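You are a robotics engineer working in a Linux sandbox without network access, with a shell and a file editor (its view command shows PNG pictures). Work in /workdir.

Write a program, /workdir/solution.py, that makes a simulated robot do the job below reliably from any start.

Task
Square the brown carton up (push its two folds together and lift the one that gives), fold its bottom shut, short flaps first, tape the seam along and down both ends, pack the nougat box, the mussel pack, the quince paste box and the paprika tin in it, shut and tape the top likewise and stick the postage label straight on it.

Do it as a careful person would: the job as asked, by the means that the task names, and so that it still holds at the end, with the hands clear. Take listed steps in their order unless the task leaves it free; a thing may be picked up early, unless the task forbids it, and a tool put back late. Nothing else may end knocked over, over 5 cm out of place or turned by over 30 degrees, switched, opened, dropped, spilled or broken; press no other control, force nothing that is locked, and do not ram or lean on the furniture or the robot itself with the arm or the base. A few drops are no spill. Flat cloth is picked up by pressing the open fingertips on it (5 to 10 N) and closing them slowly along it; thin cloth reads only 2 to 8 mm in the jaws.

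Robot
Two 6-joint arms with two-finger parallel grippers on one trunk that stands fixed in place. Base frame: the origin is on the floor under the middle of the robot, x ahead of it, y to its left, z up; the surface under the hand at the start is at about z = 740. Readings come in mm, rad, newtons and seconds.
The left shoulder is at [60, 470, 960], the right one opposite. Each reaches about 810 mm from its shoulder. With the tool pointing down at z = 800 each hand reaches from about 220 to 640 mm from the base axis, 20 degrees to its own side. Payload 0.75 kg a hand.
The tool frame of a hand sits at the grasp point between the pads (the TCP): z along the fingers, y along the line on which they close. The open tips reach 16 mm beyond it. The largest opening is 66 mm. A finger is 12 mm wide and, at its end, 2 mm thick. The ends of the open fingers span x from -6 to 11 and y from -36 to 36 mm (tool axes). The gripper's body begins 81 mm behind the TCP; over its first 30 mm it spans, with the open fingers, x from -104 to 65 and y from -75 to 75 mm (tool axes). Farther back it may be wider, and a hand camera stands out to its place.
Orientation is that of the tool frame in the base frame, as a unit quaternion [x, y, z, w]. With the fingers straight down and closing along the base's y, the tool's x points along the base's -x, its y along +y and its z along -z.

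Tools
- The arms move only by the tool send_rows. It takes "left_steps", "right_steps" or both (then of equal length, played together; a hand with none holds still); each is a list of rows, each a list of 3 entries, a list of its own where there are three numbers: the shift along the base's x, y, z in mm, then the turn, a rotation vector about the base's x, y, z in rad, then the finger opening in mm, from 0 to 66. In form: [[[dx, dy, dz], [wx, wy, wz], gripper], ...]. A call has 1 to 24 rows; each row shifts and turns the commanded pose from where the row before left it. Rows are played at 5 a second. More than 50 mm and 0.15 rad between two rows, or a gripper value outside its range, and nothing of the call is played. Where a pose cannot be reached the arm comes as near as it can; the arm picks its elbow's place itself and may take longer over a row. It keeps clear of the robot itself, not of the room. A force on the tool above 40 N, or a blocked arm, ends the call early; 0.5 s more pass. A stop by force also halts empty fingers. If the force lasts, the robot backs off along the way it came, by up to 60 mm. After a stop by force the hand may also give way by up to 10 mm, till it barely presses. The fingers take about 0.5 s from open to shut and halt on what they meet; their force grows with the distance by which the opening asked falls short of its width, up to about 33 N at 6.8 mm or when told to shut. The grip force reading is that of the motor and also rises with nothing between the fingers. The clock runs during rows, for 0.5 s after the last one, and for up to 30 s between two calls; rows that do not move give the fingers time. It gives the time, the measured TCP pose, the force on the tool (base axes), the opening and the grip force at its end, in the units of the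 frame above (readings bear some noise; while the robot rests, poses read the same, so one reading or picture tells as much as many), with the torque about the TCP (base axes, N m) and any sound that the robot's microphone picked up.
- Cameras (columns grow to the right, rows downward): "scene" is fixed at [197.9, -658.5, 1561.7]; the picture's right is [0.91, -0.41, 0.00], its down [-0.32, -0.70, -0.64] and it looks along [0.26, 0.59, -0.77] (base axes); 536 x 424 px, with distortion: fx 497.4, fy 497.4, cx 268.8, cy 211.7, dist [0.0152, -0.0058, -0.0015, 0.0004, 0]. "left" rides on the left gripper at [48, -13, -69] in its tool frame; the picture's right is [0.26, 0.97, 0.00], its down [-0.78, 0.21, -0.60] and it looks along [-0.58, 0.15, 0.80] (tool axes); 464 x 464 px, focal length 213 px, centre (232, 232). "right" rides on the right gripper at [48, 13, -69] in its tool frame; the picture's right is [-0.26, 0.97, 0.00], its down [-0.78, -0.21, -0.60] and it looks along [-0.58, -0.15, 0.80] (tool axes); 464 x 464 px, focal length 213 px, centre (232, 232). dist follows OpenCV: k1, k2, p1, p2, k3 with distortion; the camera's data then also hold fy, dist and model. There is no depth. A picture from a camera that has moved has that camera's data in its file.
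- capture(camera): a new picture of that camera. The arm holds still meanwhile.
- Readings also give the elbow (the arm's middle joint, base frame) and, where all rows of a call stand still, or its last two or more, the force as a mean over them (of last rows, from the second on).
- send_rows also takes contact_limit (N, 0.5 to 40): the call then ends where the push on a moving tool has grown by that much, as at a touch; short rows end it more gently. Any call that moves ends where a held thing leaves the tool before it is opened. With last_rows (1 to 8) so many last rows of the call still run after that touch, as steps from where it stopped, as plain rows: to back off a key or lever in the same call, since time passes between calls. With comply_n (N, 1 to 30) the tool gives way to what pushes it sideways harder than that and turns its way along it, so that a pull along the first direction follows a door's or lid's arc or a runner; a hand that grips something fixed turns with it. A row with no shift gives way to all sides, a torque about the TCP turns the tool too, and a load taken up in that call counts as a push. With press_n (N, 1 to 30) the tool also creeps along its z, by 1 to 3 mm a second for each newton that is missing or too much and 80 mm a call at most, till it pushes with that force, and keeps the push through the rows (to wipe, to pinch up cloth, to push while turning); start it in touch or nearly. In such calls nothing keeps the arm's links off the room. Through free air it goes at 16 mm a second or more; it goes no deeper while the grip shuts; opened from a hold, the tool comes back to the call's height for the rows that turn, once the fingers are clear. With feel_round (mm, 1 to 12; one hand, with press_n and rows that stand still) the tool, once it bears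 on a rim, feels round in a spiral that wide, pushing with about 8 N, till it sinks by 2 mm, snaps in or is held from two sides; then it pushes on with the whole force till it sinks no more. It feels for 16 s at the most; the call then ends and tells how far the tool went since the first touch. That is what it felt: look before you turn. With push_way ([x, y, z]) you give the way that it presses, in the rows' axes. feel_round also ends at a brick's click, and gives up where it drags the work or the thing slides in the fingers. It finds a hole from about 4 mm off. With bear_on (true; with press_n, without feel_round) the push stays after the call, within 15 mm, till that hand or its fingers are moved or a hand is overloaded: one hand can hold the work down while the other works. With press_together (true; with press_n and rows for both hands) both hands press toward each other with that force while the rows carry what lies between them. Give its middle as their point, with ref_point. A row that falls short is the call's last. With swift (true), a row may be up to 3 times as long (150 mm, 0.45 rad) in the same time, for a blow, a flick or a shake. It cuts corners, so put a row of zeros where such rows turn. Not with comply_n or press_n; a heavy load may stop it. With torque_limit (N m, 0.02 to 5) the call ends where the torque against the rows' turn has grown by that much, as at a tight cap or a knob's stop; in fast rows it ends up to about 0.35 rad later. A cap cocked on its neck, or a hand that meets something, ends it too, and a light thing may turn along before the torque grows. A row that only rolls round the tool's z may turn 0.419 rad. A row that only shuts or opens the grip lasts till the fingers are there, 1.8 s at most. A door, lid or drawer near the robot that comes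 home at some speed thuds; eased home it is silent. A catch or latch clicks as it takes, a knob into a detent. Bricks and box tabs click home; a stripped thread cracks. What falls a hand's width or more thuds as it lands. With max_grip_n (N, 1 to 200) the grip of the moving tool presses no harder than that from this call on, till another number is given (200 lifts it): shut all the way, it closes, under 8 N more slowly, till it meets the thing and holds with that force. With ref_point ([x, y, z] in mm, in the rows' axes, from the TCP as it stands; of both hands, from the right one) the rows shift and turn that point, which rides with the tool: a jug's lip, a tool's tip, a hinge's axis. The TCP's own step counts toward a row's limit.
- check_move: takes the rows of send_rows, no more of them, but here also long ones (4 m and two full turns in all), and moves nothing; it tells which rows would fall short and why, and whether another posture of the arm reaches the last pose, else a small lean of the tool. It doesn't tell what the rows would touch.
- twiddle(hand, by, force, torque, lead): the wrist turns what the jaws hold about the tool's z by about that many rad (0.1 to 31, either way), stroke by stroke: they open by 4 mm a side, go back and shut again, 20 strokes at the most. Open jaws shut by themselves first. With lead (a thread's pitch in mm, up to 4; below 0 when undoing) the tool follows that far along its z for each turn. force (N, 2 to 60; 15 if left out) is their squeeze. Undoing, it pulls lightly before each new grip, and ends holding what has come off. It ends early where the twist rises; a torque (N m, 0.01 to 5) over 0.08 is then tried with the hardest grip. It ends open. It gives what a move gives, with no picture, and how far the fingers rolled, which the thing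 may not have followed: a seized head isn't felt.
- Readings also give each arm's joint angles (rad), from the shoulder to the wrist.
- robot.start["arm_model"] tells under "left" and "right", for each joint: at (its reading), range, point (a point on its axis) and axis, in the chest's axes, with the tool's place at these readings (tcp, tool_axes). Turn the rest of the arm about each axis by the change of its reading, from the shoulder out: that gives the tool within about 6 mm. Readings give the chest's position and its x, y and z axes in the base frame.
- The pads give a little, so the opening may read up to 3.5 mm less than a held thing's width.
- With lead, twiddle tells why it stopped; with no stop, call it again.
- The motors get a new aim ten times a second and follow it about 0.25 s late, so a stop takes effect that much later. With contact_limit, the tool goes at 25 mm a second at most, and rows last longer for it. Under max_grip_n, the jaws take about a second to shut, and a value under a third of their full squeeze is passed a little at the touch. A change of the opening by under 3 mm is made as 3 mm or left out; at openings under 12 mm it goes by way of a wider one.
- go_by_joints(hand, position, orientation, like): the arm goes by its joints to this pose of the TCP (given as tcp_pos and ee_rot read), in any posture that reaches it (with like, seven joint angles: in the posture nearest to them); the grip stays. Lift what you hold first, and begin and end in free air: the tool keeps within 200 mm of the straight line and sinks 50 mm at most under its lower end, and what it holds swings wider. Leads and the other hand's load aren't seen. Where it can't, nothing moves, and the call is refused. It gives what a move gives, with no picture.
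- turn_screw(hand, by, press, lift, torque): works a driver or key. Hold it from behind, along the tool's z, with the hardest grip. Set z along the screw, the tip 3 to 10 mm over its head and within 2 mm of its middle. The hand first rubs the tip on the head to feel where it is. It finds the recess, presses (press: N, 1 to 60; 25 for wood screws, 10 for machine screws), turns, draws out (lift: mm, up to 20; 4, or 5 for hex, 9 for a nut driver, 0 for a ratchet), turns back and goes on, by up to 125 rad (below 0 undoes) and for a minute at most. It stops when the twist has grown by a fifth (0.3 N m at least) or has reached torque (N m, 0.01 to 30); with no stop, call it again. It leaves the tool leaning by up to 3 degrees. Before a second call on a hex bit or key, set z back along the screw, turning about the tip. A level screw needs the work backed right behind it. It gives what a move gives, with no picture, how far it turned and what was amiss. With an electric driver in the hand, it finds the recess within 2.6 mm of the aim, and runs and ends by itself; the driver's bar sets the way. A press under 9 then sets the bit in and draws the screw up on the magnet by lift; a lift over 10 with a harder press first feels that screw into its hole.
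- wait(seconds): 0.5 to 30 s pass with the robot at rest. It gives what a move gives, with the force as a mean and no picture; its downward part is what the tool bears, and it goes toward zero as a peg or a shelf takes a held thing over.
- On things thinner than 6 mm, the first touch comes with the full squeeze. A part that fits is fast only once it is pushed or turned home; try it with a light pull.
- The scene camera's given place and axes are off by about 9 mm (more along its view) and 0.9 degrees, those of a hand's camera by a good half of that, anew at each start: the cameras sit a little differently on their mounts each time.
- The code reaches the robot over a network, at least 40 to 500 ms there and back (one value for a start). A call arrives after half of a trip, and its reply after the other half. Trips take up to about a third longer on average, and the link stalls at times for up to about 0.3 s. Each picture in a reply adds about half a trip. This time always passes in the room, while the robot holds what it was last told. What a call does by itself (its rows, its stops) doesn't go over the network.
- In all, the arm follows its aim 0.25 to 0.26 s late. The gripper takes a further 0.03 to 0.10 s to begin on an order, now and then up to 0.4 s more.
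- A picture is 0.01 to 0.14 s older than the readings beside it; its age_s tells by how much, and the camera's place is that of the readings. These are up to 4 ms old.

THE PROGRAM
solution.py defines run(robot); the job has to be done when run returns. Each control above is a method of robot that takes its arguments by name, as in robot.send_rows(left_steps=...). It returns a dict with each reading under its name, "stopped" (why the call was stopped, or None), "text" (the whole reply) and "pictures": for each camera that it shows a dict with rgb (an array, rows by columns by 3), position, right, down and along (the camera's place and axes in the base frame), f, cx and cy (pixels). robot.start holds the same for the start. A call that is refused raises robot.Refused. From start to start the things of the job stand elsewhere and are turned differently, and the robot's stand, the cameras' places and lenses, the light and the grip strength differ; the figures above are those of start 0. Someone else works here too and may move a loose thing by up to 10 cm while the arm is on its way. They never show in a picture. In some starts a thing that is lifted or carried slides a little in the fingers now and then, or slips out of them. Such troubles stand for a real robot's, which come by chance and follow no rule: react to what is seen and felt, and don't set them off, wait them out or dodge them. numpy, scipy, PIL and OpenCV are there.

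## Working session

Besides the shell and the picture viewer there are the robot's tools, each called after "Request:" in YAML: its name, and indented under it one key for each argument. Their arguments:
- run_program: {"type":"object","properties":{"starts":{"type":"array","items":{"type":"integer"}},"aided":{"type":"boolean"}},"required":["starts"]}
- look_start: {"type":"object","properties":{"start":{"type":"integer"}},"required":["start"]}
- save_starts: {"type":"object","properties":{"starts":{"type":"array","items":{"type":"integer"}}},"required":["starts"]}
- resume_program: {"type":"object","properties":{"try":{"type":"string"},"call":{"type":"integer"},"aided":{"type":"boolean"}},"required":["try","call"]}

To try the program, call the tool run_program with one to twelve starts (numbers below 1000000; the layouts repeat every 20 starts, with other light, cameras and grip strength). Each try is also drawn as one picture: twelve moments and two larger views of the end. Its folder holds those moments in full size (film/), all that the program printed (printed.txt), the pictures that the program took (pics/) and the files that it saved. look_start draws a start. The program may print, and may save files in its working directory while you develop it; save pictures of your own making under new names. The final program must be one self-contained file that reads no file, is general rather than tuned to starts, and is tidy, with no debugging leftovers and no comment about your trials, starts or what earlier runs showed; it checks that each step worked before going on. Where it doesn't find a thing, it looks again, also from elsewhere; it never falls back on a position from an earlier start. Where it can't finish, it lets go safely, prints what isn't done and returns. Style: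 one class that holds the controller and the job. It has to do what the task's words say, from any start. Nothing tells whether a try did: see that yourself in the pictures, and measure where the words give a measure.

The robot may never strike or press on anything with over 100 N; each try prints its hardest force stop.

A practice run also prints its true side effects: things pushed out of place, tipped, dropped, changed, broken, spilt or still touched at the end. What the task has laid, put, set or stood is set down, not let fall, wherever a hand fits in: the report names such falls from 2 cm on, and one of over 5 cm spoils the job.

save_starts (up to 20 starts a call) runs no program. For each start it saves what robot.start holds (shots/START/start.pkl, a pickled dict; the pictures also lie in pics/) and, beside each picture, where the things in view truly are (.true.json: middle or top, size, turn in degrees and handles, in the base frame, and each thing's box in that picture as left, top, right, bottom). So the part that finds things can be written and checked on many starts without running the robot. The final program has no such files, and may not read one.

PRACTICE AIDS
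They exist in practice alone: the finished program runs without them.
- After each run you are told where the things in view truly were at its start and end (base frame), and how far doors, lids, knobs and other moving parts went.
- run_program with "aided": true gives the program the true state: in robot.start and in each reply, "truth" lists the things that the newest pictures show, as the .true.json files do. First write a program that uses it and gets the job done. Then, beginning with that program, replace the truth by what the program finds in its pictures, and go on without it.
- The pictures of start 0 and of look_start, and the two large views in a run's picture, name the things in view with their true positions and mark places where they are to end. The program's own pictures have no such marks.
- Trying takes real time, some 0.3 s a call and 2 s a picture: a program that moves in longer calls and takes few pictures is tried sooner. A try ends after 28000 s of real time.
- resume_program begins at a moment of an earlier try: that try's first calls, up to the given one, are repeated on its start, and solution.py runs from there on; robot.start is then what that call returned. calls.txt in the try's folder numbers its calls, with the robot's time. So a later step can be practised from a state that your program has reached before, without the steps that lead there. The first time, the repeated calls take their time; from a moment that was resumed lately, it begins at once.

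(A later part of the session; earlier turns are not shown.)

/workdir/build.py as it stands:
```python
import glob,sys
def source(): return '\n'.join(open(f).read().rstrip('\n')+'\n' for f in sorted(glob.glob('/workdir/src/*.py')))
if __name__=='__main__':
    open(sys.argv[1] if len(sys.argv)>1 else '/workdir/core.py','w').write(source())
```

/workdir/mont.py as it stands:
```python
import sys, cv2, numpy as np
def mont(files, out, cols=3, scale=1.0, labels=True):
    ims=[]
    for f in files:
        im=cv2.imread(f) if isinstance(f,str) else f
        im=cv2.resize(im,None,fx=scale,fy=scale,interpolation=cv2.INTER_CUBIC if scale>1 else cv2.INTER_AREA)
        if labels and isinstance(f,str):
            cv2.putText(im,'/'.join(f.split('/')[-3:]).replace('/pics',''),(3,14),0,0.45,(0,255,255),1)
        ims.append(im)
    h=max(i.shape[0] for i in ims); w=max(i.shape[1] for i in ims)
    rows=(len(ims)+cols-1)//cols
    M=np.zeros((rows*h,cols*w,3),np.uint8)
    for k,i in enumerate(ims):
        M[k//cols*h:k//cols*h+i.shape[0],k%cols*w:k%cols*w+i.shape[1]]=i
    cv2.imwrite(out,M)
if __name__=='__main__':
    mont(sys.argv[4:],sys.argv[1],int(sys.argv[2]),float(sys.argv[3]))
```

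```bash
cd /workdir; cat dev.py | cut -c1-260; cat stub_dev.py; cat runs/144_start259/printed.txt | cut -c1-200; grep -n "stop" runs/144_start259/calls.txt | head
```

```text
import sys, glob, pickle, time, traceback, os, copy
sys.path.insert(0,'/workdir')
import build
_src=build.source(); _core='/workdir/v/core_%x.py'%(__import__('zlib').crc32(_src.encode()))
if not os.path.exists(_core): open(_core,'w').write(_src)
exec(compile(_src,_core,'exec'))
np.set_printoptions(suppress=True,precision=2,linewidth=200)
_log=None
def say(*a):
    global _log
    if _log is None: _log=open('log.txt','w')
    print(*a,file=_log,flush=True)
I=lambda v:' '.join('%.0f'%x for x in np.ravel(v))
def carton_truth(truth,old=None):
    T={t['name'].replace('brown carton ',''):t for t in truth}
    ths=[T[n]['now'] if n[0] in 'lr' else 180-T[n]['now'] for n in T if n.endswith(' wall')]
    if not ths and old is None: return None
    th=ths[0] if ths else old.angle; e=vec(np.cos(np.radians(th)),0,np.sin(np.radians(th))); m=vec(e[2],0,-e[0])
    C={'front':-72.5*e-1.85*Z,'back':72.5*e+1.85*Z,'left':-105*X-1.85*m,'right':105*X+1.85*m}
    P,Q=[],[]
    for n,t in T.items():
        w=n.split()
        if n=='brown carton': P.append(C['front']);Q.append(t['centre'])
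        elif n.endswith(' wall'): P.append(C[w[0]]);Q.append(t['centre'])
        elif n.endswith(' flap'): P.append(C[w[0]]+Y*(48.5 if w[0] in('front','back') else 45)*(1 if w[1]=='top' else -1));Q.append(t['pivot'])
    P,Q=np.array(P),np.array(Q,float)
    if len(P)<3: return None
    R=Rotation.align_vectors(Q-Q.mean(0),P-P.mean(0))[0].as_matrix(); c=Q.mean(0)-R@P.mean(0)
    F=np.zeros((2,4)) if old is None else old.flaps.copy(); seen=np.zeros((2,4),bool)
    for n,t in T.items():
        if n.endswith(' flap'): ij=int(n.split()[1]=='top'),'frbl'.index(n[0]); F[ij]=t['now']; seen[ij]=True
    return Record(pos=c,rot=R,angle=th,flaps=F,seen=seen,res=np.abs(P@R.T+c-Q).max())
TN={'label':'postage label','gun':'red tape gun'}
def kstr(k): return 'c %s yaw %.1f up %s th %.0f fl %s | %s'%(I(k.pos),heading(k.rot[:,0]),I(k.rot[2]*100),k.angle,I(k.flaps[0]),I(k.flaps[1]))
def slim(v): return changed(v,tone=None,edges=None,clear=np.packbits(v.clear>0.5))
def fat(v,white):
    v=changed(v,clear=np.unpackbits(v.clear)[:v.rgb.shape[0]*v.rgb.shape[1]].reshape(v.rgb.shape[:2]).astype('f')); v.tone=(tones(v.rgb)-white[v.camera][0])*white[v.camera][1]; v.edges=edge_fields(v); return v
class Dev(Packer):
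    verbose=False; depth=0
    def __init__(s,robot):
        s.n=0; s.truth={}; s.fresh=[]; s.T=np.eye(3),np.zeros(3); s.done=[]; s.k=None; s.npic=0
        Packer.__init__(s,robot); st=robot.start
        if st['t']>0:
            for f in sorted(glob.glob('/workdir/runs/*/ck_%.2f.pkl'%st['t']))[::-1]:
                d=pickle.load(open(f,'rb'))
                if all(np.allclose(d['now'][h+'_tcp_pos'],st[h+'_tcp_pos'],atol=.5) for h in SIDE):
                    d.pop('now'); s.__dict__.update(d); s.sealed=set(s.sealed); s.taped|=s.sealed; s.fix(); say('loaded',f); break
            else: print('NO CHECKPOINT'); raise SystemExit
    def fix(s):
        s.passed=set(s.passed)
        if isinstance(s.inside,list):
            k=s.carton; s.inside={n:box((s.world['carton with '+n].centre-k.pos)@k.rot,2*s.world['carton with '+n].half,k.rot.T@s.world['carton with '+n].rot) for n in s.inside}
    def ck(s,name=''):
        s.call('wait',seconds=.5)
        d={k:v for k,v in s.__dict__.items() if k not in('robot','troubles','verbose','depth','until')}
        pickle.dump(d,open('ck_%.2f.pkl'%s.now['t'],'wb')); say('CK',name,'call',s.n,'t %.0f'%s.now['t'])
    def call(s,name,**kw):
        try: r=Packer.call(s,name,**kw)
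        except s.robot.Refused as e: say('  REFUSED',name,e); raise
        s.n+=1
        if name=='capture':
            s.fresh=[t for t in s.fresh if t['t']>s.now['t']-25]+[dict(t,t=s.now['t']) for t in r.get('truth',[])]
            for t in r.get('truth',[]): s.truth[t['name']]=t
        if r.get('stopped'): say('  [%d] STOPPED'%s.n,r['stopped'][:140])
        for k in r:
            if 'out of reach' in k or ('heard' in k and str(r[k]).replace('rip','').strip(', ')): say('  [%d] !'%s.n,k[:30],r[k])
        return r
    def rep(s,*hs,tag=''):
        out=[]
        for h in hs:
            p,R=s.pose(h); pc,Rc=s.goal(h)
            out.append(f"{h[0]} {I(p)} e {I(p-pc)} F {I(s.now[h+'_force'])}"+(f" gap {s.gap(h)}" if s.grip[h]<66 else ''))
        say(f"    [{s.n}]",tag,' | '.join(out),str(s.now.get('heard','')))
    def follow(s,paths,*a,**k):
        Packer.follow(s,paths,*a,**k)
        if s.verbose and sys._getframe(1).f_code.co_name not in('pass_through','settle'): s.rep(*paths,tag=where())
    def mine(s,p): return s.T[0]@vec(*p)+s.T[1]
    def true_carton(s):
        last=max([t['t'] for t in s.fresh]+[0]); k=carton_truth([t for t in s.fresh if t['t']>=last-12],s.k)
        if k is None: return None
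        s.k=k; return changed(k,pos=s.mine(k.pos),rot=s.T[0]@k.rot)
    def state(s,tag=''):
        s.call('capture',camera='scene'); k=s.true_carton(); say('    ',tag,'true',k and kstr(k)); return k
    def centre(s,n):
        t=s.things[n]; return t.place[:3]+(t.shape.boxes[0].centre if n in GOODS else 0)
    def align(s):
        ns=[n for n in s.things if TN.get(n,n) in s.truth]; k=carton_truth(list(s.truth.values()))
        if not ns: return
        P=np.array([s.truth[TN.get(n,n)]['centre'] for n in ns]+[k.pos]); Q=np.array([s.centre(n) for n in ns]+[s.carton.pos])
        R=Rotation.align_vectors((Q-Q.mean(0))*[1,1,0],(P-P.mean(0))*[1,1,0])[0].as_matrix(); t=Q.mean(0)-R@P.mean(0); t[2]=s.table-TABLE; s.T=R,t
        say('frame: yaw %.1f shift at centre'%heading(R[:,0]),I(s.mine((400,-150,740))-(400,-150,740)),'res',[I(r) for r in P@R.T+t-Q],'edge %.0f'%s.table_edge,[n for n in('leaflet','basin') if n not in s.world])
    def map_table(s,views):
        Packer.map_table(s,views); s.align(); say('offsets',[np.degrees(s.offset[h]) for h in SIDE],kstr(s.carton))
    def match_carton(s,guesses,views,**f):
        t0=time.process_time(); k=Packer.match_carton(s,guesses,views,**f); t=s.true_carton()
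        pickle.dump(dict(guesses=guesses,views=[slim(v) for v in views],f=f,white=s.white,true=t,fit=k,table=s.table,world=s.world),open('fit_%04d.pkl'%s.n,'wb'))
        say('   [%d] fit %.2f'%(s.n,k.score),kstr(k),'(%s, %.0f s)'%(''.join(v.camera[0] for v in views),time.process_time()-t0))
        if t: say('         true   ',kstr(t),' err',I(k.pos-t.pos),'%.1f'%wrap(heading(k.rot[:,0])-heading(t.rot[:,0]),360))
        return k
    def place_flat(s,fit):
        Packer.place_flat(s,fit); t=s.true_carton(); say('   flat e %.2f c %.2f'%(fit.edge,fit.colour),kstr(s.carton),'| true',t and kstr(t))
    def spot(s,n,views,*a):
        old=s.things[n]; r=Packer.spot(s,n,views,*a); t=s.truth.get(TN.get(n,n)); f=refine(s.things[n].shape,s.things[n].place,views,first=3)
        pickle.dump(dict(name=n,thing=old,views=[slim(v) for v in views],white=s.white,true=t and dict(t,mine=s.mine(t['centre'])),table=s.table,world=s.world),open('spot_%04d.pkl'%s.n,'wb'))
        say('   [%d] spot'%s.n,n,'moved',r and '%.1f'%r,'e %.2f c %.2f'%(f.edge,f.colour),I(s.things[n].place),*(['err',I(s.centre(n)-s.mine(t['centre'])),'%.1f'%wrap(s.things[n].place[3]-t['yaw']-heading(s.T[0][:,0]),90),'tilt',t['tilt']] if t else [])); retu
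    def move_good(s,n,plan,place): say('   move',n,I(s.things[n].place),'->',I(place)); return Packer.move_good(s,n,plan,place)
    def tape_cover(s):
        r=Packer.tape_cover(s); say('   tape cover',np.array(r)); return r
    def best_place(s,plan,usual,spread):
        t0=time.process_time(); pl,l=Packer.best_place(s,plan,usual,spread); k=put_at(s.carton,*pl)
        say('  place',I(k.pos[:2]),'%.0f'%wrap(heading(k.rot[:,0]),180),'strain %.1f'%l,'now',I(s.carton.pos[:2]),'%.0f'%wrap(heading(s.carton.rot[:,0]),180),'strain %.1f'%s.strain(plan,s.carton),'(%.0f s)'%(time.process_time()-t0)); return pl,l
    def attempt(s,step,*a):
        name=step.__name__+' '+' '.join(str(x) if not isinstance(x,Record) else I(x.pos[:2]) for x in a)
        s.ck(name)
        if getattr(s,'until',None) and s.until(s,name): raise SystemExit
        def logged(*a):
            try: step(*a)
            except s.troubles as e: s.fails=getattr(s,'fails',0)+1; say('  FAILED',name,':',e,'@',' < '.join('%s:%d'%(f.name,f.lineno) for f in traceback.extract_tb(e.__traceback__)[::-1][:5] if 'core' in f.filename)); raise
        logged.__name__=step.__name__
        return Packer.attempt(s,logged,*a)
    def steps(s):
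        def wrapped(n,f):
            def g():
                say('==',n,'t %.0f'%s.now['t'])
                try: f()
                except s.troubles as e: say('GAVE UP',e,'@',' < '.join('%s:%d'%(f.name,f.lineno) for f in traceback.extract_tb(e.__traceback__)[::-1][:6] if 'core' in f.filename)); raise
                s.done.append(n)
            return g
        return {n:wrapped(n,f) for n,f in Packer.steps(s).items() if n not in s.done}
def where():
    f=sys._getframe(1)
    while f and f.f_code.co_name in('follow','glide','trace','shift','press','set_grip','roll_to','where'): f=f.f_back
    return '%s:%d'%(f.f_code.co_name,f.f_lineno)
def why(d,h,q,opening=None,touch=(),ignore=()):
    c,r,soft=d.balls(h,q,opening); out=[]
    for n,b in d.world.items():
        if n.startswith(tuple(ignore)): continue
        f=soft if n.startswith(tuple(touch)) else 0; D=box_distance(b,c[...,f:,:])-r[f:]; j,m=np.unravel_index(D.argmin(),D.shape)
        p,R=forward(h,q[j]); out.append((D.min(),n,j,I((c[j,m+f]-p)@R)))
    return '; '.join('%s %.0f @%d (%s)'%(n,x,j,l) for x,n,j,l in sorted(out)[:2])
def go(robot,until=None,verbose=True,**kw):
    d=Dev(robot); d.until=until; d.verbose=verbose; d.__dict__.update(kw)
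    try: d.work()
    except SystemExit: pass
    except Exception: say(traceback.format_exc()); print(traceback.format_exc()[-300:])
    say('end t %.0f calls %d'%(d.now['t'],d.n)); return d
def choose_dev(s,hand,pos,rot,cost=0.0,want=20.0,least=3.0,leap=(),opening=OPEN,touch=(),ignore=(),beside=None):
    st=[];f=sys._getframe(1)
    while f and len(st)<8: st.append(f.f_code.co_name); f=f.f_back
    talk=getattr(s,'talk',True) and not set(st)&{'strain','way_to_stand','reach_toward','best_spot','peek','easiest'} and st[3:4]!=['pack_good'] or getattr(s,'talk',0)==2
    try: b=Packer.choose(s,hand,pos,rot,cost,want,least,leap,opening,touch,ignore,beside)
    except RuntimeError:
        if talk:
            try: b=Packer.choose(s,hand,pos,rot,cost,want,-200,leap,opening,touch,ignore); say('   no option',hand,sys._getframe(1).f_code.co_name,why(s,hand,b.q,opening,touch,ignore))
            except RuntimeError:
                P,R=np.broadcast_arrays(np.asarray(pos,float)[...,None],rot); q=np.concatenate([inverse(hand,P[...,0],R,f) for f in(0,1)]); r=q-s.offset[hand]
                say('   no option',hand,sys._getframe(1).f_code.co_name,'of',len(q),'reach',(q[...,2]>ELBOW_BEND+.43).sum(0),'limits',((np.minimum(r-LOW,HIGH-r).min(-1)>.05)&(np.abs(r[...,4])>.2)&(q[...,2]>ELBOW_BEND+.43)).sum(0))
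        raise
    if talk and s.clearance(hand,b.q,opening,touch,ignore+('arm',)).min()<min(want,10)-5: say('   tight',hand,sys._getframe(1).f_code.co_name,why(s,hand,b.q,opening,touch,ignore))
    return b
Dev.choose=choose_dev
def roll_dev(d,*marks,**k):
    if not getattr(d,'probing',True) or not hasattr(d.robot,'capture'): return Packer.roll_to(d,*marks,**k)
    v=d.verbose; d.verbose=False; n=len(d.heard)
    try: Packer.roll_to(d,*marks,**k)
    finally: d.verbose=v
    top,ahead,left=lid(d.carton); F=np.column_stack([ahead,left,Z]); h=''.join(w[0] for w in d.heard[n:].replace('rip','rip ').replace('snap','snap ').replace(',','').split()).upper()
    line='%-12s enc %s gap %.1f'%(I(marks[-1]),I((d.tip('right')-top)@F),d.gap('right'))
    if marks[-1][2]>45 or marks[-1][1]<-35 or marks[-1][0]==30:
        t={x['name']:x for x in d.call('capture',camera='scene').get('truth',[])}.get('red tape gun')
        if t and d.k:
            top2,a2,l2=lid(changed(d.k,pos=d.mine(d.k.pos),rot=d.T[0]@d.k.rot)); F2=np.column_stack([a2,l2,Z]); c=(d.mine(t['centre'])-top2)@F2; w=unit(c-(d.mine(t['handles'][0])-top2)@F2)
            side=unit(np.cross(w,-Y)); side=side*np.sign(np.cross(w,side)@-Y); x=np.cos(.185)*w-np.sin(.185)*side; y=np.sin(.185)*w+np.cos(.185)*side
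            line+=' | true %s lean %.0f tilt %s G %.0f'%(I(c+141.5*x-50.5*y),np.degrees(np.arctan2(x[0],-x[2])),t['tilt'],d.now['right_grasp_force'])
    say('    [%d] roll'%d.n,line,h)
Dev.roll_to=roll_dev
exec(open('/workdir/dev.py').read())
def run(robot): go(robot,probing=False,until=lambda s,n:getattr(s,'fails',0)>=5 or s.now['t']>2400)
roll_over: stopped in row 3 (left hand): the arm was blocked (hand on something outside); the commanded pose is now the measured one
pack_next: stopped in row 4 (right hand): the held thing left the tool; the commanded pose is now the measured one
seal: stopped in row 4 (right hand): the force on the tool passed its limit at 57 N (the readings are from after the stop); the commanded pose is now the measured one
```

View /workdir/runs/144_start259/film.png

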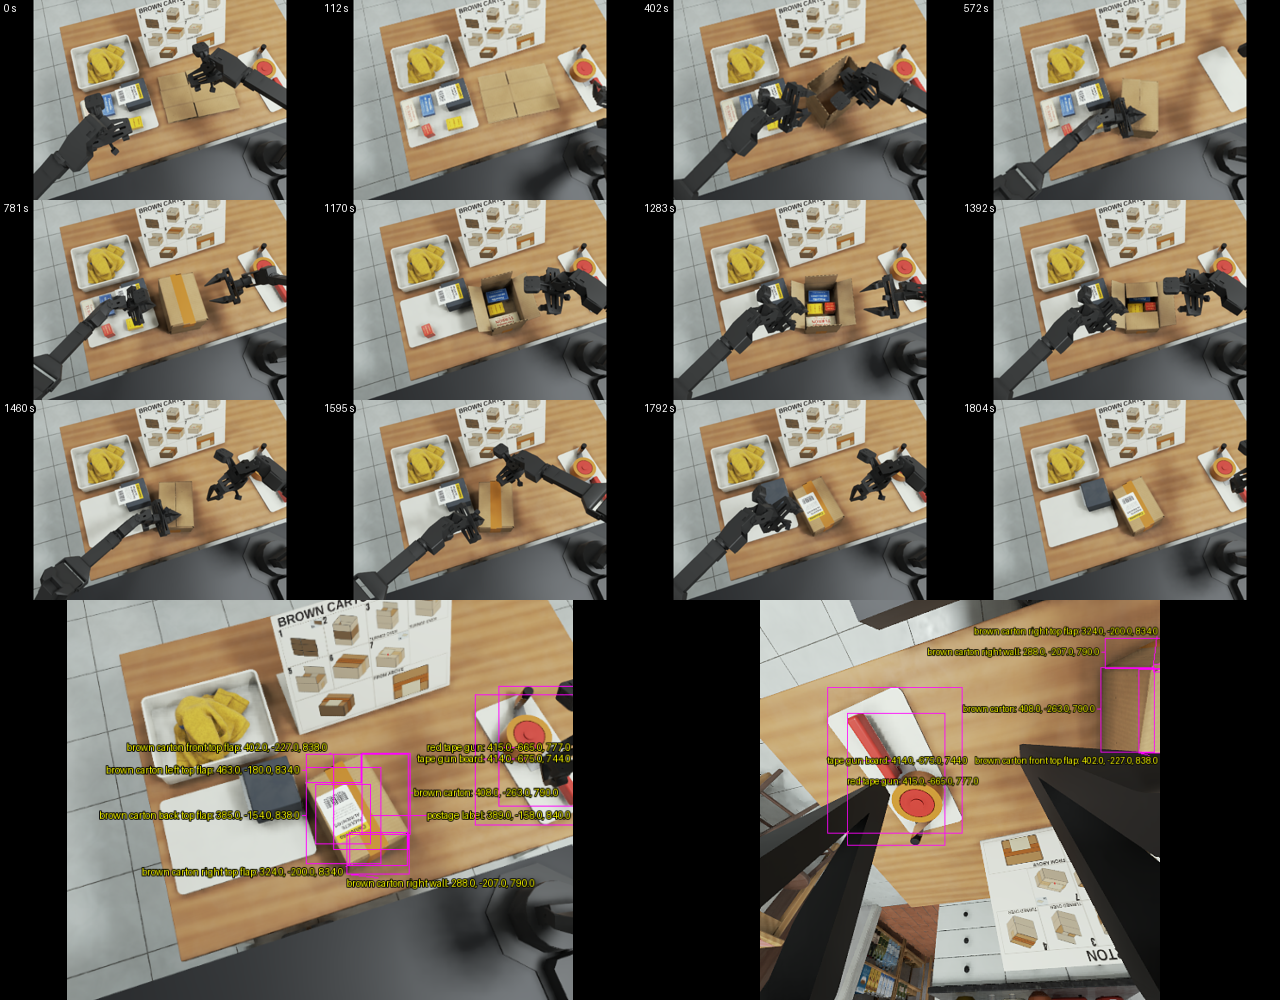

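```bash
cd /workdir; cat src/60_shut.py; awk '$2>1440 && $2<1640' runs/144_start259/calls.txt | awk '{printf "%s:%s:%s ", $1,$2,substr($4,1,4)}'; echo; awk '$2>690 && $2<880' runs/144_start259/calls.txt | awk '{printf "%s:%s:%s ", $1,$2,substr($4,1,4)}'; ls runs/144_start259/pics | grep png | awk -F_ '($1>335 && $1<440) || ($1>740 && $1<830)' | tr '\n' ' '
```

```text
    # ------------------------------------------------------------------ shutting and taping an end

    def plan_crease(self, carton, index):
        """One finger sweeps a short flap in; then both pinch it against its wall, so that it stays down."""
        end = upper_end(carton)
        upright, start = flap(carton, end, index, 0), min(carton.flaps[end, index], 50)
        axis = np.cross(upright.way, -upright.out)
        side, skew, late_skew, roll = grid([-15, 0, 15], [-20, 0, 20], [-30, -15, 0, 15, 30], [0, 180])
        path, gaps = [], []

        def add(point, tilt, gap, skew, flank=0):
            rot, normal = spin(axis, tilt) @ astride(upright, skew, roll), spin(axis, tilt) @ upright.out
            across = gap / 2 + 0.37 * flank + 2 * (flank > 0)
            path.append((point + np.outer(side, upright.along) + across * normal - (TIP[2] - flank) * rot[..., 2], rot))
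            gaps.append(gap)

        for more, least, above, outside in ((0, -90, 45, 6), (0, -90, 10, 6), (10, 12, -8, 0), (20, 30, -8, 0),
                                            (22, 48, -6, 0), (24, 60, -4, 0)):
            f = flap(carton, end, index, max(start + more, least))
            add(f.hinge + BOARD * f.out + FLAP * f.way + above * Z + outside * upright.out, 42, OPEN, skew, 22)
        for angle, tilt, part, spare in ((75, 28, 0, 30), (90, 10, 0.3, 30), (105, -8, 0.7, 30), (122, -20, 1, 12),
                                         (137, -25, 1, 3), (152 if end == BOTTOM else 148, -25, 1, 0)):
            f = flap(carton, end, index, angle)
            point = f.hinge + BOARD * f.out + (50 if angle < 100 else 46) * f.way
            gap = ((upright.hinge - point) @ upright.out + BOARD + spare) / np.cos(np.radians(tilt))
            add(point - 3 * Z * (angle < 110), tilt, min(OPEN, gap), skew + part * (late_skew - skew))
        for above, tilt in ((-5, -15), (25, -8), (85, -8)):
            add(upright.hinge - 40 * upright.out + above * Z, tilt, OPEN, late_skew)
        pos, rot = stacked(path)
        stroke = self.choose("right", pos, rot, (np.abs(skew) + np.abs(late_skew)) / 20 + np.abs(side) / 30, 14, -5,
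                             opening=55, ignore=(f"carton flap {end}{index}",), touch=("carton wall",))
        return changed(stroke, gaps=gaps, opening=OPEN)

    def crease(self, index):
        stroke, end = self.plan_crease(self.carton, index), upper_end(self.carton)
        self.set_about(stroke)
        self.trace([stroke], [1])
        self.settle("right")
        self.trace([stroke], range(2, 9), 8)
        self.believe(changed(folded(self.carton, end, {index: 88}), angle=88.0))
        for j in (9, 10, 11):
            self.knead(stroke, j, stroke.gaps[j])
        self.call("wait", seconds=4)
        self.trace([stroke], [12], 10, grips={"right": OPEN})
        self.trace([stroke], [13, 14])
        self.see_carton(loose=[end], shear=10 * (self.carton.flaps[BOTTOM, 4 - index] < 60))

    def plan_fold(self, carton):
        """Both hands lay the long flaps down together; the left one then goes on to hold them at the seam."""
        end, (top, ahead, left), strokes = upper_end(carton), lid(carton), []
        for hand, tilts, turns, best in (("left", [45, 52, 60, 68], [0, 15, 30], 60), ("right", [35, 45, 55], [-30, -15, 0], 45)):
            index, inward = long_sides(carton)[hand], heading(SIDE[hand] * left)
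            rot, tilt, azimuth, _ = tool_options(tilts, inward + vec(*turns))
            start = min(carton.flaps[end, index], 60)
            pos = [on_flap(flap(carton, end, index, angle), 1, rot) - 4 * Z * (angle == 90)
                   for angle in np.r_[start - 20, start - 20, np.linspace(start, 90, 10)]]
            pos[0] = pos[0] - 50 * rot[..., 2] + 20 * Z
            if hand == "left":
                pos.append(pos[-1] + 13 * Z)
                pos += [touching(top - 50 * ahead + aside * left + above * Z, Z, rot)
                        for aside, above in ((-18, 11), (-18, 0), (-18, 17), (52, 17), (52, 0), (80, 60))]
            else:
                pos.append(pos[-1] + 90 * Z - 40 * left)
            strokes.append(self.choose(hand, np.stack(pos, 1), rot[:, None], np.abs(tilt - best) / 10 + np.abs(azimuth - inward) / 40,
                                       12, 0, opening=0, ignore=(f"carton flap {end}",), touch=("carton wall",)))
        return strokes

    def fold_and_hold(self):
        """Shuts the long flaps and leaves the left hand bearing on them; gives that hand's stroke."""
        end, (left, right) = upper_end(self.carton), self.plan_fold(self.carton)
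        self.set_about(right, left)
        self.trace([left, right], [1], 20)
        self.trace([left, right], range(2, 12), 10, pushes=dict.fromkeys(SIDE, -3 * Z))
        self.press({"right": -16 * Z})
        self.trace([left], [12, 13, 14], 10)
        self.press({"left": -ANCHOR * Z, "right": np.zeros(3)})
        self.believe(changed(folded(self.carton, end, dict.fromkeys(range(4), 90)), angle=90.0))
        self.trace([right], [12])
        carton = self.see_carton(loose={end} - self.taped, hands=["right"])
        if carton.flaps[end, [FRONT, BACK]].min() < 72:
            raise RuntimeError("the long flaps did not shut")
        self.believe(folded(carton, end, dict.fromkeys(range(4), 90)))
        return left

    def plan_gun(self):
        place = self.things["gun"].place
        aside, veer, nod = grid(np.arange(-8, 9, 2), [-15, 0, 15], [-15, 0, 15])
        path = [(placed(GUN_GRIP, place) + vec(*off),
                 spin(Z, place[3] + aside + part * veer) @ spin(Y, part * nod) @ gun_hold())
                for off, part in (((-10, 0, 100), 1), ((-3, 0, 40), 0), ((0, 0, 0), 0), ((0, 0, 20), 0), ((0, 0, 120), 1))]
        return self.choose("right", *stacked(path), np.abs(aside) / 1.5 + (np.abs(veer) + np.abs(nod)) / 15, least=-35,
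                           opening=60, touch=("gun", "board of gun"))

    def take_gun(self):
        self.grasp("gun", self.approach("gun", self.plan_gun), GUN_WIDTH, 200, gun_load())
        self.point["right"] = (ROLLER - GUN_GRIP) @ gun_hold()

    def plan_tape(self, carton):
        marks = [(HALF_LONG + 40, 40, 0), (HALF_LONG + 30, -55, 0), (HALF_LONG + 12, 0, 0), (30, 12, 15), (-10, 12, 28),
                 (-40, 12, 40), (-70, 12, 46), (-HALF_LONG, 12, 52), (-HALF_LONG - 18, 15, 61), (-HALF_LONG - 18, -38, 61),
                 (-HALF_LONG - 12, -38, 48), (-HALF_LONG - 35, -34, 40)]
        pos, rot = (np.array([column]) for column in zip(*(gun_pose(carton, *mark) for mark in marks)))
        load, self.load["right"] = self.load["right"], gun_load()
        try:
            return self.choose("right", pos, rot, least=-5, opening=GUN_WIDTH, ignore=("carton", "gun"))
        finally:
            self.load["right"] = load

    def roll_to(self, *marks, step=8.0, push=None):
        """Moves the gun's roller through marks along the seam, above the lid and of lean."""
        self.glide({"right": [gun_pose(self.carton, *mark) for mark in marks]}, step,
                   pushes=None if push is None else {"right": -push * Z})

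    def start_tape(self):
        """Rolls the tape up the far wall and onto the lid. The arm and the grip give way, so the roller is led well within the wall."""
        edge, (top, ahead, _), firm = HALF_LONG, lid(self.carton), 20 + self.firmer
        self.begin(self.plan_tape(self.carton), busy=("left",))
        self.roll_to((edge + 30, -49, 0), step=20)
        self.settle("right")
        self.heard = ""
        self.roll_to((edge + 14, -49, 0), (edge - firm, -41, 0), step=4)
        self.roll_to((edge - firm, 8, 0), (edge - firm, 16, 2))
        for above in (24, 30, 36, 42):
            self.roll_to((edge - 22, above, 4), step=4)
            if (self.tip("right") - top) @ ahead < edge - 15 and self.gap("right") < GUN_WIDTH + 0.7:
                break
        self.roll_to((edge - 27, above, 6))
        self.roll_to((edge - 28, 9, 8), step=4, push=6)
        if "rip" not in self.heard:
            self.roll_to((edge - 20, 60, 8), push=0)
            self.firmer = min(self.firmer + 4, 8)
            raise RuntimeError("the tape did not take")

    def run_tape(self, holding):
        """Rolls the tape on along the seam to the near edge.

        As the gun leans, it gives in the grip, and the hand sinks by as much as the roller lags.
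        """
        self.roll_to((30, 9, 15), step=12)
        level = self.tip("right")[2]
        self.taped.add(upper_end(self.carton))
        self.press({"left": np.zeros(3)}, 2)
        self.trace([holding], [15, 16, 17], 12)
        self.press({"left": -ANCHOR * Z}, 3)
        self.roll_to((-10, 9, 28), (-40, 9, 40), (18 - HALF_LONG, 9, 50), step=12, push=9)
        lag = 0.8 * np.clip(level - self.tip("right")[2], 0, 30)
        self.roll_to((8 - HALF_LONG - lag, 9, 52), step=5)
        self.end_tape(level)
        self.press({"left": np.zeros(3)}, 2)
        self.trace([holding], [18])

    def end_tape(self, level):
        """Rolls the tape down the near wall and cuts it; level is the roller's height on the lid.

        The gun droops by as much as it pries the jaws apart. The roller would catch on the near flap's
        crease, so it only dabs the tape on there and sets in again below.
        """
        edge, (top, ahead, _) = HALF_LONG, lid(self.carton)
        self.roll_to((-edge - 18, 22, 61), step=5, push=0)
        droop = 2 + 10 * np.clip(self.gap("right") - GUN_WIDTH, 0, 1.2)
        rim = np.clip(4 + level + droop - self.tip("right")[2], -4, 26)
        self.roll_to((-edge - 18, rim, 61), step=5)
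        self.heard = ""
        for firm in (8, 13, 18, 23):
            self.roll_to((firm - edge, rim, 61), step=4)
            if "rip" in self.heard or (self.tip("right") - top) @ ahead < firm - edge - 15:
                break
        self.roll_to((-edge - 15, rim, 61), (-edge - 15, rim - 10, 61), (firm + 2 - edge, rim - 10, 61), step=4)
        self.roll_to((firm + 2 - edge, rim - 38, 61), (firm + 4 - edge, rim - 38, 48), (-edge - 35, -30, 40))
        self.shift("right", vec(-10, 0, 110))

    def tape_cover(self):
        """The shares of the seam's halves and of the end walls' rims that show tape, as seen from both ends."""
        top, ahead, left = lid(self.carton)
        views = [self.peek("right", top + way * HALF_LONG * ahead, heading(way * ahead - 0.7 * left), 40, 200) for way in (1, -1)]
        return tape_shares(self.carton, upper_end(self.carton), views)

    def seal(self):
        holding = self.fold_and_hold()
        for tries_left in (2, 1, 0):
            try:
                self.plan_tape(self.carton)
                self.take_gun()
                self.start_tape()
                break
            except RuntimeError as trouble:
                if not tries_left or not self.push["left"].any():
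                    raise
                self.dare("cannot get there" in str(trouble))
                self.withdraw("right")
                if "right" in self.held:
                    self.put_back("right")
        self.run_tape(holding)
        self.put_back("right")
        self.see_carton()
        if min(self.tape_cover(), default=1) < 0.88:
            self.firmer = min(self.firmer + 4, 8)
            raise RuntimeError("the tape does not reach down both ends")
        self.sealed.add(upper_end(self.carton))

    def shut(self, end):
        """Folds an end shut, short flaps first, and tapes it."""
        def begun():
            return self.carton.flaps[end, [FRONT, BACK]].max() > 25

        def whole_plan(carton):
            down = folded(changed(carton, angle=90.0), end, {LEFT: 88, RIGHT: 88})
            self.imagine(down)
            strokes = [self.plan_tape(down), *self.plan_fold(down)]
            if not begun():
                strokes += [self.plan_crease(folded(down, end, {index: 0}), index) for index in (RIGHT, LEFT)]
            shut = folded(down, end, dict.fromkeys(range(4), 90))
            next_plan = self.plan_turn if end == BOTTOM else lambda there: [self.plan_label(there)]
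            return strokes + [Record(strain=min(self.strain(next_plan, shut), 12) / 2)]

        self.bring(whole_plan, self.carry, (375, -165, -20))
        for _ in range(10):
            flaps = self.carton.flaps[end]
            if self.strain(whole_plan, self.carton) == np.inf:
                self.bring(whole_plan, self.drag if flaps[[FRONT, BACK]].min() > 75 else self.carry, (375, -165, -20))
            elif not begun() and flaps[[RIGHT, LEFT]].min() < 78:
                self.attempt(self.crease, RIGHT if flaps[RIGHT] < 78 else LEFT)
            else:
                self.attempt(self.seal)
            if end in self.sealed:
                return
        raise RuntimeError("the end is not shut and taped")

    # ------------------------------------------------------------------ turning the carton over

    def plan_turn(self, carton):
        """The hands squeeze the long walls near the open end; the right one rolls the carton over about the left one's tip.

        Right fingers that dip steeply slide on the wall, and a left arm that is stretched far cannot lift.
        """
        across = carton.rot[:, 2] * np.sign(carton.rot[1, 2])
        ahead, first = np.cross(across, Z), 0 if carton.rot[2, 1] < -0.7 else 90
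        ways = [-1, 1] if first == 0 else [np.sign(np.cross(carton.rot[:, 1], Z) @ across)]
        pivot, rooms = carton.pos + 23 * carton.rot[:, 1], np.full(len(ways), np.inf)
        marks = [(pivot + 60 * Z, 30, first), (pivot, 12, first), (pivot, 0, first), (pivot + 12 * Z, 0, first)]
        for angle in range(first, 181, 15):
            swept = np.array([(carton_points(carton) - pivot) @ spin(across, way * (angle - first)).T for way in ways])
            height = max(16 - swept[..., 2].min(), np.interp(angle, (0, 90, 180), (120, 148, 120)))
            marks.append((vec(*pivot[:2], self.table + height), 0, angle))
            rooms = np.minimum(rooms, self.room_for(marks[-1][0] + swept))
        low = marks[-1][0] - 52 * Z
        marks += [(low, 0, 180), (low + 20 * Z, 14, 180), (low + 65 * Z, 40, 180)]
        rot, tilt, azimuth, roll = tool_options([45, 52, 60, 68], heading(-across) + vec(-15, 0, 15, 30),
                                                [0, 30, 60, 120, 150, 180, 210, 240, 300, 330])
        pos = np.stack([touching(centre + (HALF_WIDE + off) * across, across, rot) for centre, off, _ in marks], 1)
        cost = leaning_on("left", rot, across, 0) + np.abs(tilt - 55) / 12 + np.abs(azimuth - heading(-across)) / 30
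        cost += np.maximum(norm((pos[:, 2] - HAND / 2 * rot[..., 2] - shoulder("left"))[:, :2]) - 600, 0) / 3
        left = self.choose("left", pos, rot[:, None], cost, opening=0, ignore=("carton",))
        early, late, aside, k, roll = grid([8, 15, 25, 35], [8, 15, 25, 35], [-20, 0, 20], range(len(ways)), [0, 180])
        way, path, cost = np.array(ways)[k], [], np.where(rooms > 10, np.maximum(28 - rooms, 0) / 4, np.inf)[k]
        for centre, off, angle in marks:
            tips = spin(across, way * angle) @ ahead
            dip = np.tan(np.radians((early if angle < 90 else late) * abs(np.cos(np.radians(angle)))))
            fingers = across - np.outer(dip, Z) + np.outer(np.tan(np.radians(aside * np.sin(np.radians(angle)))), ahead)
            rot = frame(fingers - tips * (fingers * tips).sum(-1, keepdims=True), y=tips) @ spin(Z, roll)
            path.append((touching(centre - (HALF_WIDE + off) * across, -across, rot, OPEN), rot))
        pos, rot = stacked(path)
        cost = cost + leaning_on("right", rot, -across, OPEN).max(-1) + (early + late + np.abs(aside)) / 20
        cost += 12 * (early > 15) + 4 * (late > 15)
        right = self.choose("right", pos, rot, cost, ignore=("carton",))
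        return [left, changed(right, rolled=[set_on(turned(carton, spin(across, way[right.index] * (angle - first)), pivot), self.table)
                                             for angle in range(180, first, -90)])]

    def roll_over(self):
        start, strokes = self.carton, self.plan_turn(self.carton)
        across, last = start.rot[:, 2] * np.sign(start.rot[1, 2]), len(strokes[0].pos) - 1
        upright, *midway = strokes[1].rolled
        self.set_about(*strokes)
        self.trace(strokes, [1])
        self.settle(*SIDE)
        self.trace(strokes, [2], 5)
        self.press({hand: 18 * SIDE[hand] * across for hand in SIDE})
        for stroke in strokes:
            stroke.pos += across * ((self.pose(stroke.hand)[0] - self.goal(stroke.hand)[0]) @ across)
        self.believe(upright)
        for j in range(3, last - 2):
            strokes[1].pos[j, 2] += np.clip(self.held_up()[0], -20, 0)  # a right hand that is higher bears the left one down
            self.trace(strokes, [j], 12)
            if sum(SIDE[h] * (self.pose(h)[0] - self.goal(h)[0]) @ across for h in SIDE) > 22:
                self.press({hand: np.zeros(3) for hand in SIDE})
                self.glide({h: [(self.goal(h)[0] - 30 * SIDE[h] * across, self.goal(h)[1])] for h in SIDE})
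                raise RuntimeError("the carton slid from the hands")
        self.lower(strokes[0].pos[last - 2, 2])
        self.press({hand: np.zeros(3) for hand in SIDE})
        self.trace(strokes, [last - 1, last])
        self.see_anyhow(start, *midway)

    def lower(self, lowest):
        """Lowers both hands until the table takes what they hold; fingers driven on down a wall would jam."""
        self.sink(SIDE, 8, pushes={hand: 0.7 * self.push[hand] for hand in SIDE})
        free = self.held_up()
        while self.goal("left")[0][2] > lowest and (self.held_up() - free).min() < 3 and (self.held_up() - free).max() < 7:
            free = np.minimum(free, self.held_up())
            self.sink(SIDE, 4)

    def turn_over(self):
        for _ in range(5):
            if self.carton.rot[2, 1] > 0.9:
                return
            self.bring(self.plan_turn, self.drag, (385, -170, -3), slack=5)
            self.attempt(self.roll_over)
        raise RuntimeError("the carton does not stand on its bottom")
683:1440.8:send 684:1441.2:capt 685:1441.9:capt 686:1442.5:capt 687:1444.9:send 688:1448.1:send 689:1449.8:send 690:1452.9:send 691:1454.5:send 692:1456.2:send 693:1459.3:send 694:1459.8:capt 695:1460.3:capt 696:1465.5:send 697:1465.8:capt 698:1466.4:capt 699:1471.8:go_b 700:1472.9:send 701:1473.3:capt 702:1475.0:send 703:1476.3:send 704:1478.2:send 705:1480.9:send 706:1482.6:send 707:1484.9:send 708:1487.6:go_b 709:1489.5:go_b 710:1490.9:go_b 711:1493.6:go_b 712:1494.7:send 713:1496.5:send 714:1497.8:send 715:1499.2:send 716:1502.7:send 717:1505.4:send 718:1507.1:send 719:1508.4:send 720:1510.2:send 721:1512.5:send 722:1513.7:send 723:1516.7:send 724:1518.2:send 725:1523.0:send 726:1524.9:send 727:1527.6:send 728:1529.2:send 729:1531.5:send 730:1535.6:send 731:1539.3:send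 732:1541.4:send 733:1542.7:send 734:1544.2:send 735:1547.7:go_b 736:1549.9:go_b 737:1551.7:go_b 738:1552.8:send 739:1554.4:send 740:1556.1:send 741:1558.0:send 742:1559.9:send 743:1562.3:send 744:1562.7:capt 745:1566.4:send 746:1566.8:capt 747:1567.3:capt 748:1571.2:send 749:1571.6:capt 750:1575.2:send 751:1577.6:go_b 752:1579.7:send 753:1580.0:capt 754:1586.5:send 755:1590.8:send 756:1592.1:send 757:1593.4:send 758:1593.7:capt 759:1594.3:capt 760:1594.9:capt 761:1597.0:send 762:1598.2:send 763:1599.5:send 764:1600.8:send 765:1602.3:send 766:1608.0:send 767:1609.5:send 768:1610.7:send 769:1612.5:send 770:1615.8:send 771:1616.1:capt 772:1618.8:send 773:1619.2:capt 774:1619.7:capt 775:1623.9:send 776:1624.4:capt 777:1627.7:send 778:1628.0:capt 779:1628.7:capt 780:1635.7:send 
299:691.7:send 300:693.2:send 301:694.5:send 302:695.8:send 303:697.2:send 304:701.9:send 305:703.1:send 306:704.8:send 307:708.1:send 308:708.5:capt 309:710.9:send 310:711.2:capt 311:711.8:capt 312:717.2:send 313:723.0:send 314:724.1:send 315:725.4:send 316:726.7:send 317:727.9:send 318:728.3:capt 319:728.8:capt 320:729.4:capt 321:731.4:send 322:732.7:send 323:734.2:send 324:736.0:send 325:737.3:send 326:738.4:send 327:740.0:send 328:741.9:send 329:743.7:send 330:745.6:send 331:750.2:send 332:752.1:send 333:752.4:capt 334:756.4:send 335:756.8:capt 336:757.4:capt 337:771.8:send 338:775.5:send 339:776.9:send 340:778.2:send 341:779.5:send 342:779.8:capt 343:780.4:capt 344:781.0:capt 345:783.2:send 346:784.7:send 347:786.4:send 348:787.6:send 349:788.7:send 350:790.2:send 351:791.7:send 352:793.2:send 353:794.6:send 354:796.1:send 355:797.7:send 356:799.1:send 357:800.6:send 358:802.0:send 359:803.5:send 360:805.0:send 361:806.5:send 362:807.8:send 363:808.9:send 364:809.9:send 365:811.1:send 366:812.2:send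 367:813.3:send 368:814.4:send 369:815.4:send 370:816.5:send 371:817.8:send 372:818.8:send 373:819.9:send 374:821.6:send 375:823.3:send 376:827.9:send 377:829.7:send 378:830.1:capt 379:835.4:send 380:835.8:capt 381:836.3:capt 382:845.8:send 383:848.4:send 384:849.6:send 385:850.9:send 386:852.2:send 387:852.6:capt 388:853.2:capt 389:853.7:capt 390:855.8:send 391:859.8:send 392:863.6:wait 393:866.3:send 394:868.3:send 395:868.7:capt 396:871.9:send 397:872.3:capt 398:872.8:capt 345_left.png 347_right.png 348_scene.png 355_left.png 356_right.png 357_scene.png 370_left.png 372_right.png 373_scene.png 379_left.png 380_right.png 381_scene.png 416_left.png 418_right.png 419_scene.png 425_left.png 426_right.png 427_scene.png 433_left.png 435_right.png 436_scene.png 439_left.png 743_right.png 792_left.png 794_right.png 795_scene.png 797_right.png 801_right.png 806_left.png 807_right.png 808_scene.png 819_left.png 821_right.png 822_scene.png 824_left.png 826_right.png 827_scene.png 
```

```bash
cd /workdir; awk '$2>520 && $2<700' runs/144_start259/calls.txt | awk '{printf "%s:%s:%s ", $1,$2,substr($4,1,4)}'; echo;  awk '$2>1300 && $2<1442' runs/144_start259/calls.txt | awk '{printf "%s:%s:%s ", $1,$2,substr($4,1,4)}'; echo; ls runs/144_start259/pics | grep png | awk -F_ '($1>640 && $1<760)' | tr '\n' ' '; python3 mont.py v/m.png 4 0.8 runs/144_start259/pics/{345_left,347_right,348_scene,355_left,356_right,357_scene,370_left,372_right,373_scene,379_left,380_right,381_scene}.png
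```

```text
216:520.2:send 217:520.6:capt 218:521.1:capt 219:521.7:capt 220:524.0:send 221:527.8:send 222:529.5:send 223:532.5:send 224:534.2:send 225:536.0:send 226:537.9:send 227:538.4:capt 228:539.0:capt 229:541.8:send 230:542.2:capt 231:542.8:capt 232:547.8:send 233:548.3:capt 234:551.4:go_b 235:554.1:go_b 236:555.2:send 237:555.5:capt 238:557.2:send 239:558.5:send 240:560.4:send 241:563.3:send 242:565.0:send 243:567.3:send 244:569.9:go_b 245:571.7:go_b 246:573.1:go_b 247:575.9:go_b 248:576.9:send 249:578.9:send 250:580.2:send 251:581.5:send 252:585.0:send 253:587.7:send 254:589.4:send 255:590.7:send 256:592.5:send 257:595.0:send 258:596.3:send 259:599.1:send 260:600.6:send 261:605.4:send 262:607.4:send 263:610.1:send 264:611.6:send 265:613.9:send 266:618.0:send 267:621.7:send 268:623.5:send 269:624.8:send 270:626.3:send 271:632.0:send 272:633.7:send 273:635.5:go_b 274:638.5:send 275:640.2:send 276:641.5:send 277:643.1:send 278:645.4:send 279:647.3:send 280:649.8:send 281:650.1:capt 282:654.1:send 283:654.4:capt 284:655.0:capt 285:658.9:send 286:659.3:capt 287:663.0:send 288:665.3:go_b 289:668.6:send 290:669.0:capt 291:679.4:send 292:684.4:send 293:685.6:send 294:686.9:send 295:688.2:send 296:688.6:capt 297:689.1:capt 298:689.7:capt 299:691.7:send 300:693.2:send 301:694.5:send 302:695.8:send 303:697.2:send 
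611:1300.2:send 612:1301.5:send 613:1302.0:capt 614:1305.1:send 615:1305.5:capt 616:1306.1:capt 617:1312.8:send 618:1317.7:send 619:1319.0:send 620:1319.3:capt 621:1320.1:capt 622:1320.7:capt 623:1322.5:send 624:1323.7:send 625:1329.2:send 626:1330.7:send 627:1332.0:send 628:1333.6:send 629:1338.4:wait 630:1340.1:send 631:1342.0:send 632:1345.3:send 633:1350.2:send 634:1350.6:capt 635:1352.9:send 636:1353.3:capt 637:1353.8:capt 638:1359.1:send 639:1360.4:send 640:1361.7:send 641:1363.0:send 642:1363.4:capt 643:1363.9:capt 644:1364.5:capt 645:1366.4:send 646:1367.7:send 647:1368.9:send 648:1374.3:send 649:1375.8:send 650:1377.1:send 651:1378.6:send 652:1383.5:wait 653:1385.2:send 654:1387.0:send 655:1388.3:send 656:1388.7:capt 657:1391.2:send 658:1391.6:capt 659:1392.2:capt 660:1396.7:send 661:1400.2:send 662:1401.5:send 663:1402.8:send 664:1404.0:send 665:1404.4:capt 666:1405.0:capt 667:1405.6:capt 668:1407.9:send 669:1413.2:send 670:1415.2:send 671:1417.1:send 672:1419.0:send 673:1422.3:send 674:1424.1:send 675:1424.5:capt 676:1427.7:send 677:1429.6:send 678:1430.0:capt 679:1430.6:capt 680:1434.4:send 681:1438.2:send 682:1439.5:send 683:1440.8:send 684:1441.2:capt 685:1441.9:capt 
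641_right.png 642_scene.png 646_left.png 647_right.png 648_scene.png 655_left.png 657_right.png 658_scene.png 662_left.png 663_right.png 664_scene.png 676_left.png 678_right.png 679_scene.png 684_left.png 685_right.png 686_scene.png 698_left.png 700_right.png 701_scene.png 707_left.png 708_right.png 709_scene.png 717_left.png 720_right.png 721_scene.png 726_left.png 727_right.png 728_scene.png 736_right.png 737_scene.png 739_right.png 740_scene.png 743_right.png 
```

View /workdir/v/m.png

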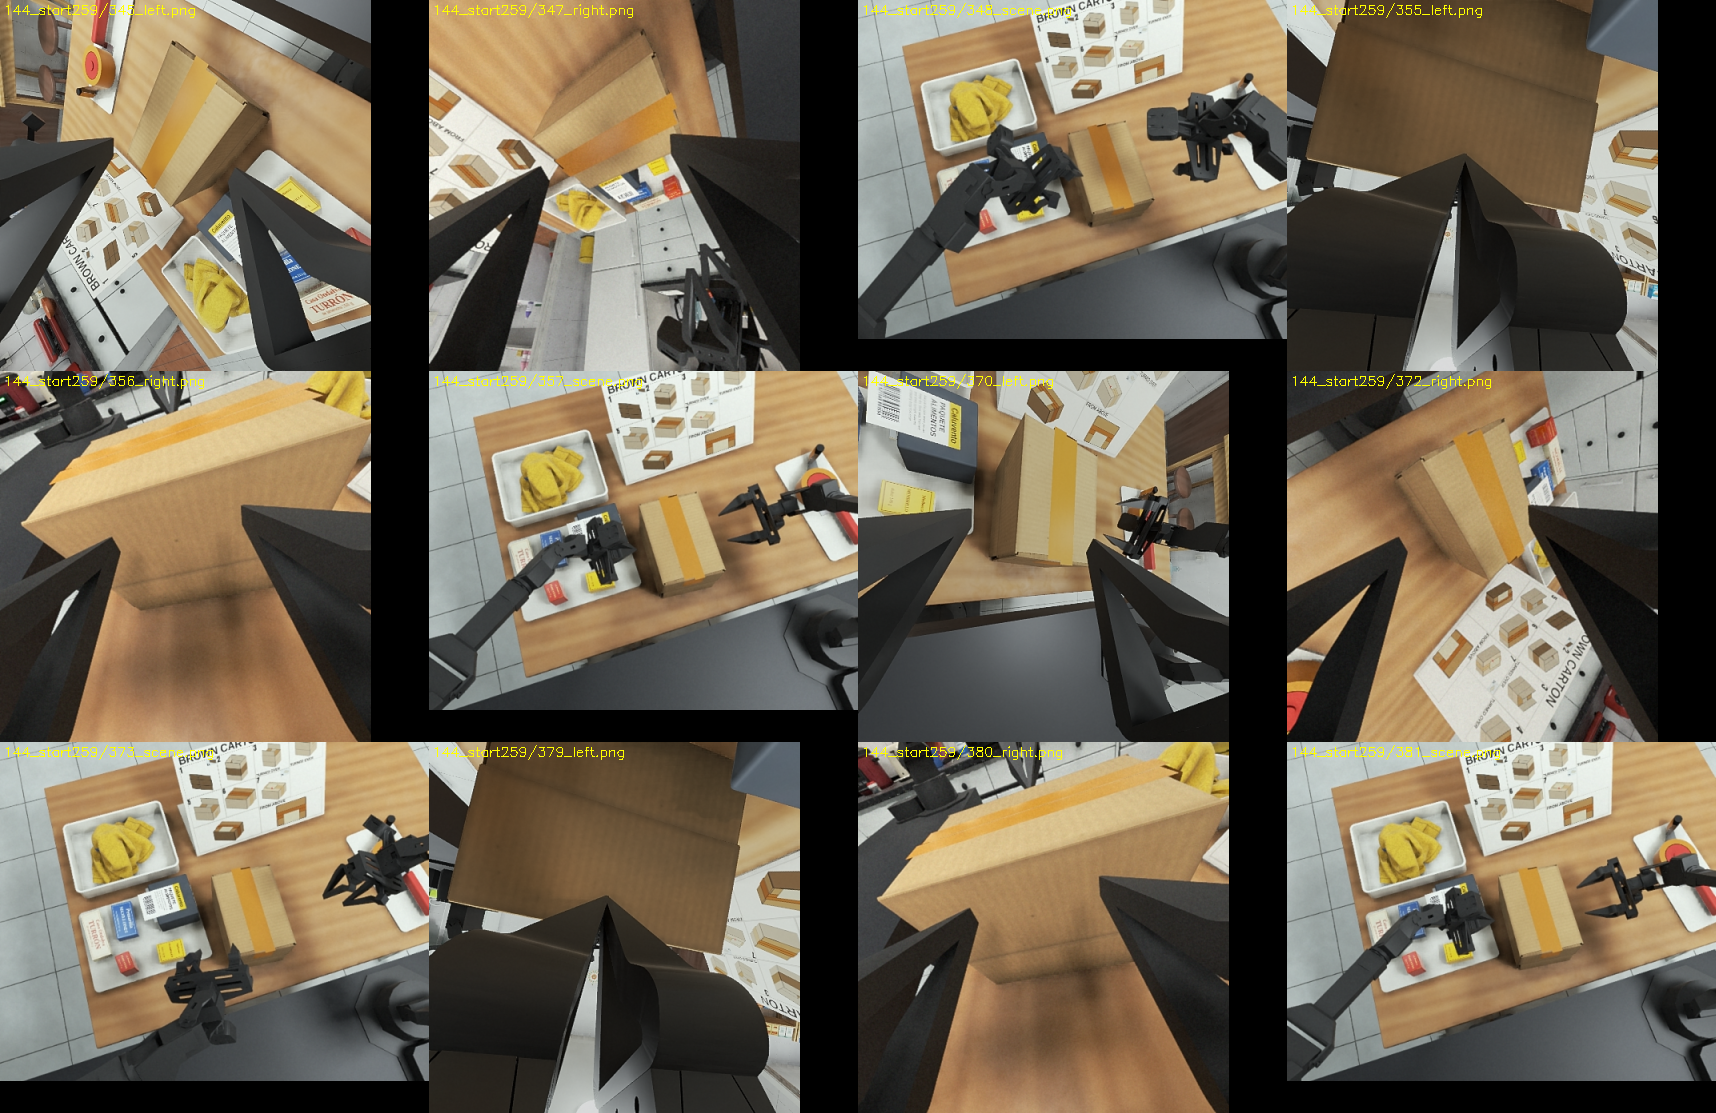

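```bash
cd /workdir; python3 mont.py v/m.png 4 0.8 runs/144_start259/pics/{698_left,700_right,701_scene,707_left,708_right,709_scene,717_left,720_right,721_scene,726_left,727_right,728_scene}.png
```

```text
(no output)
```

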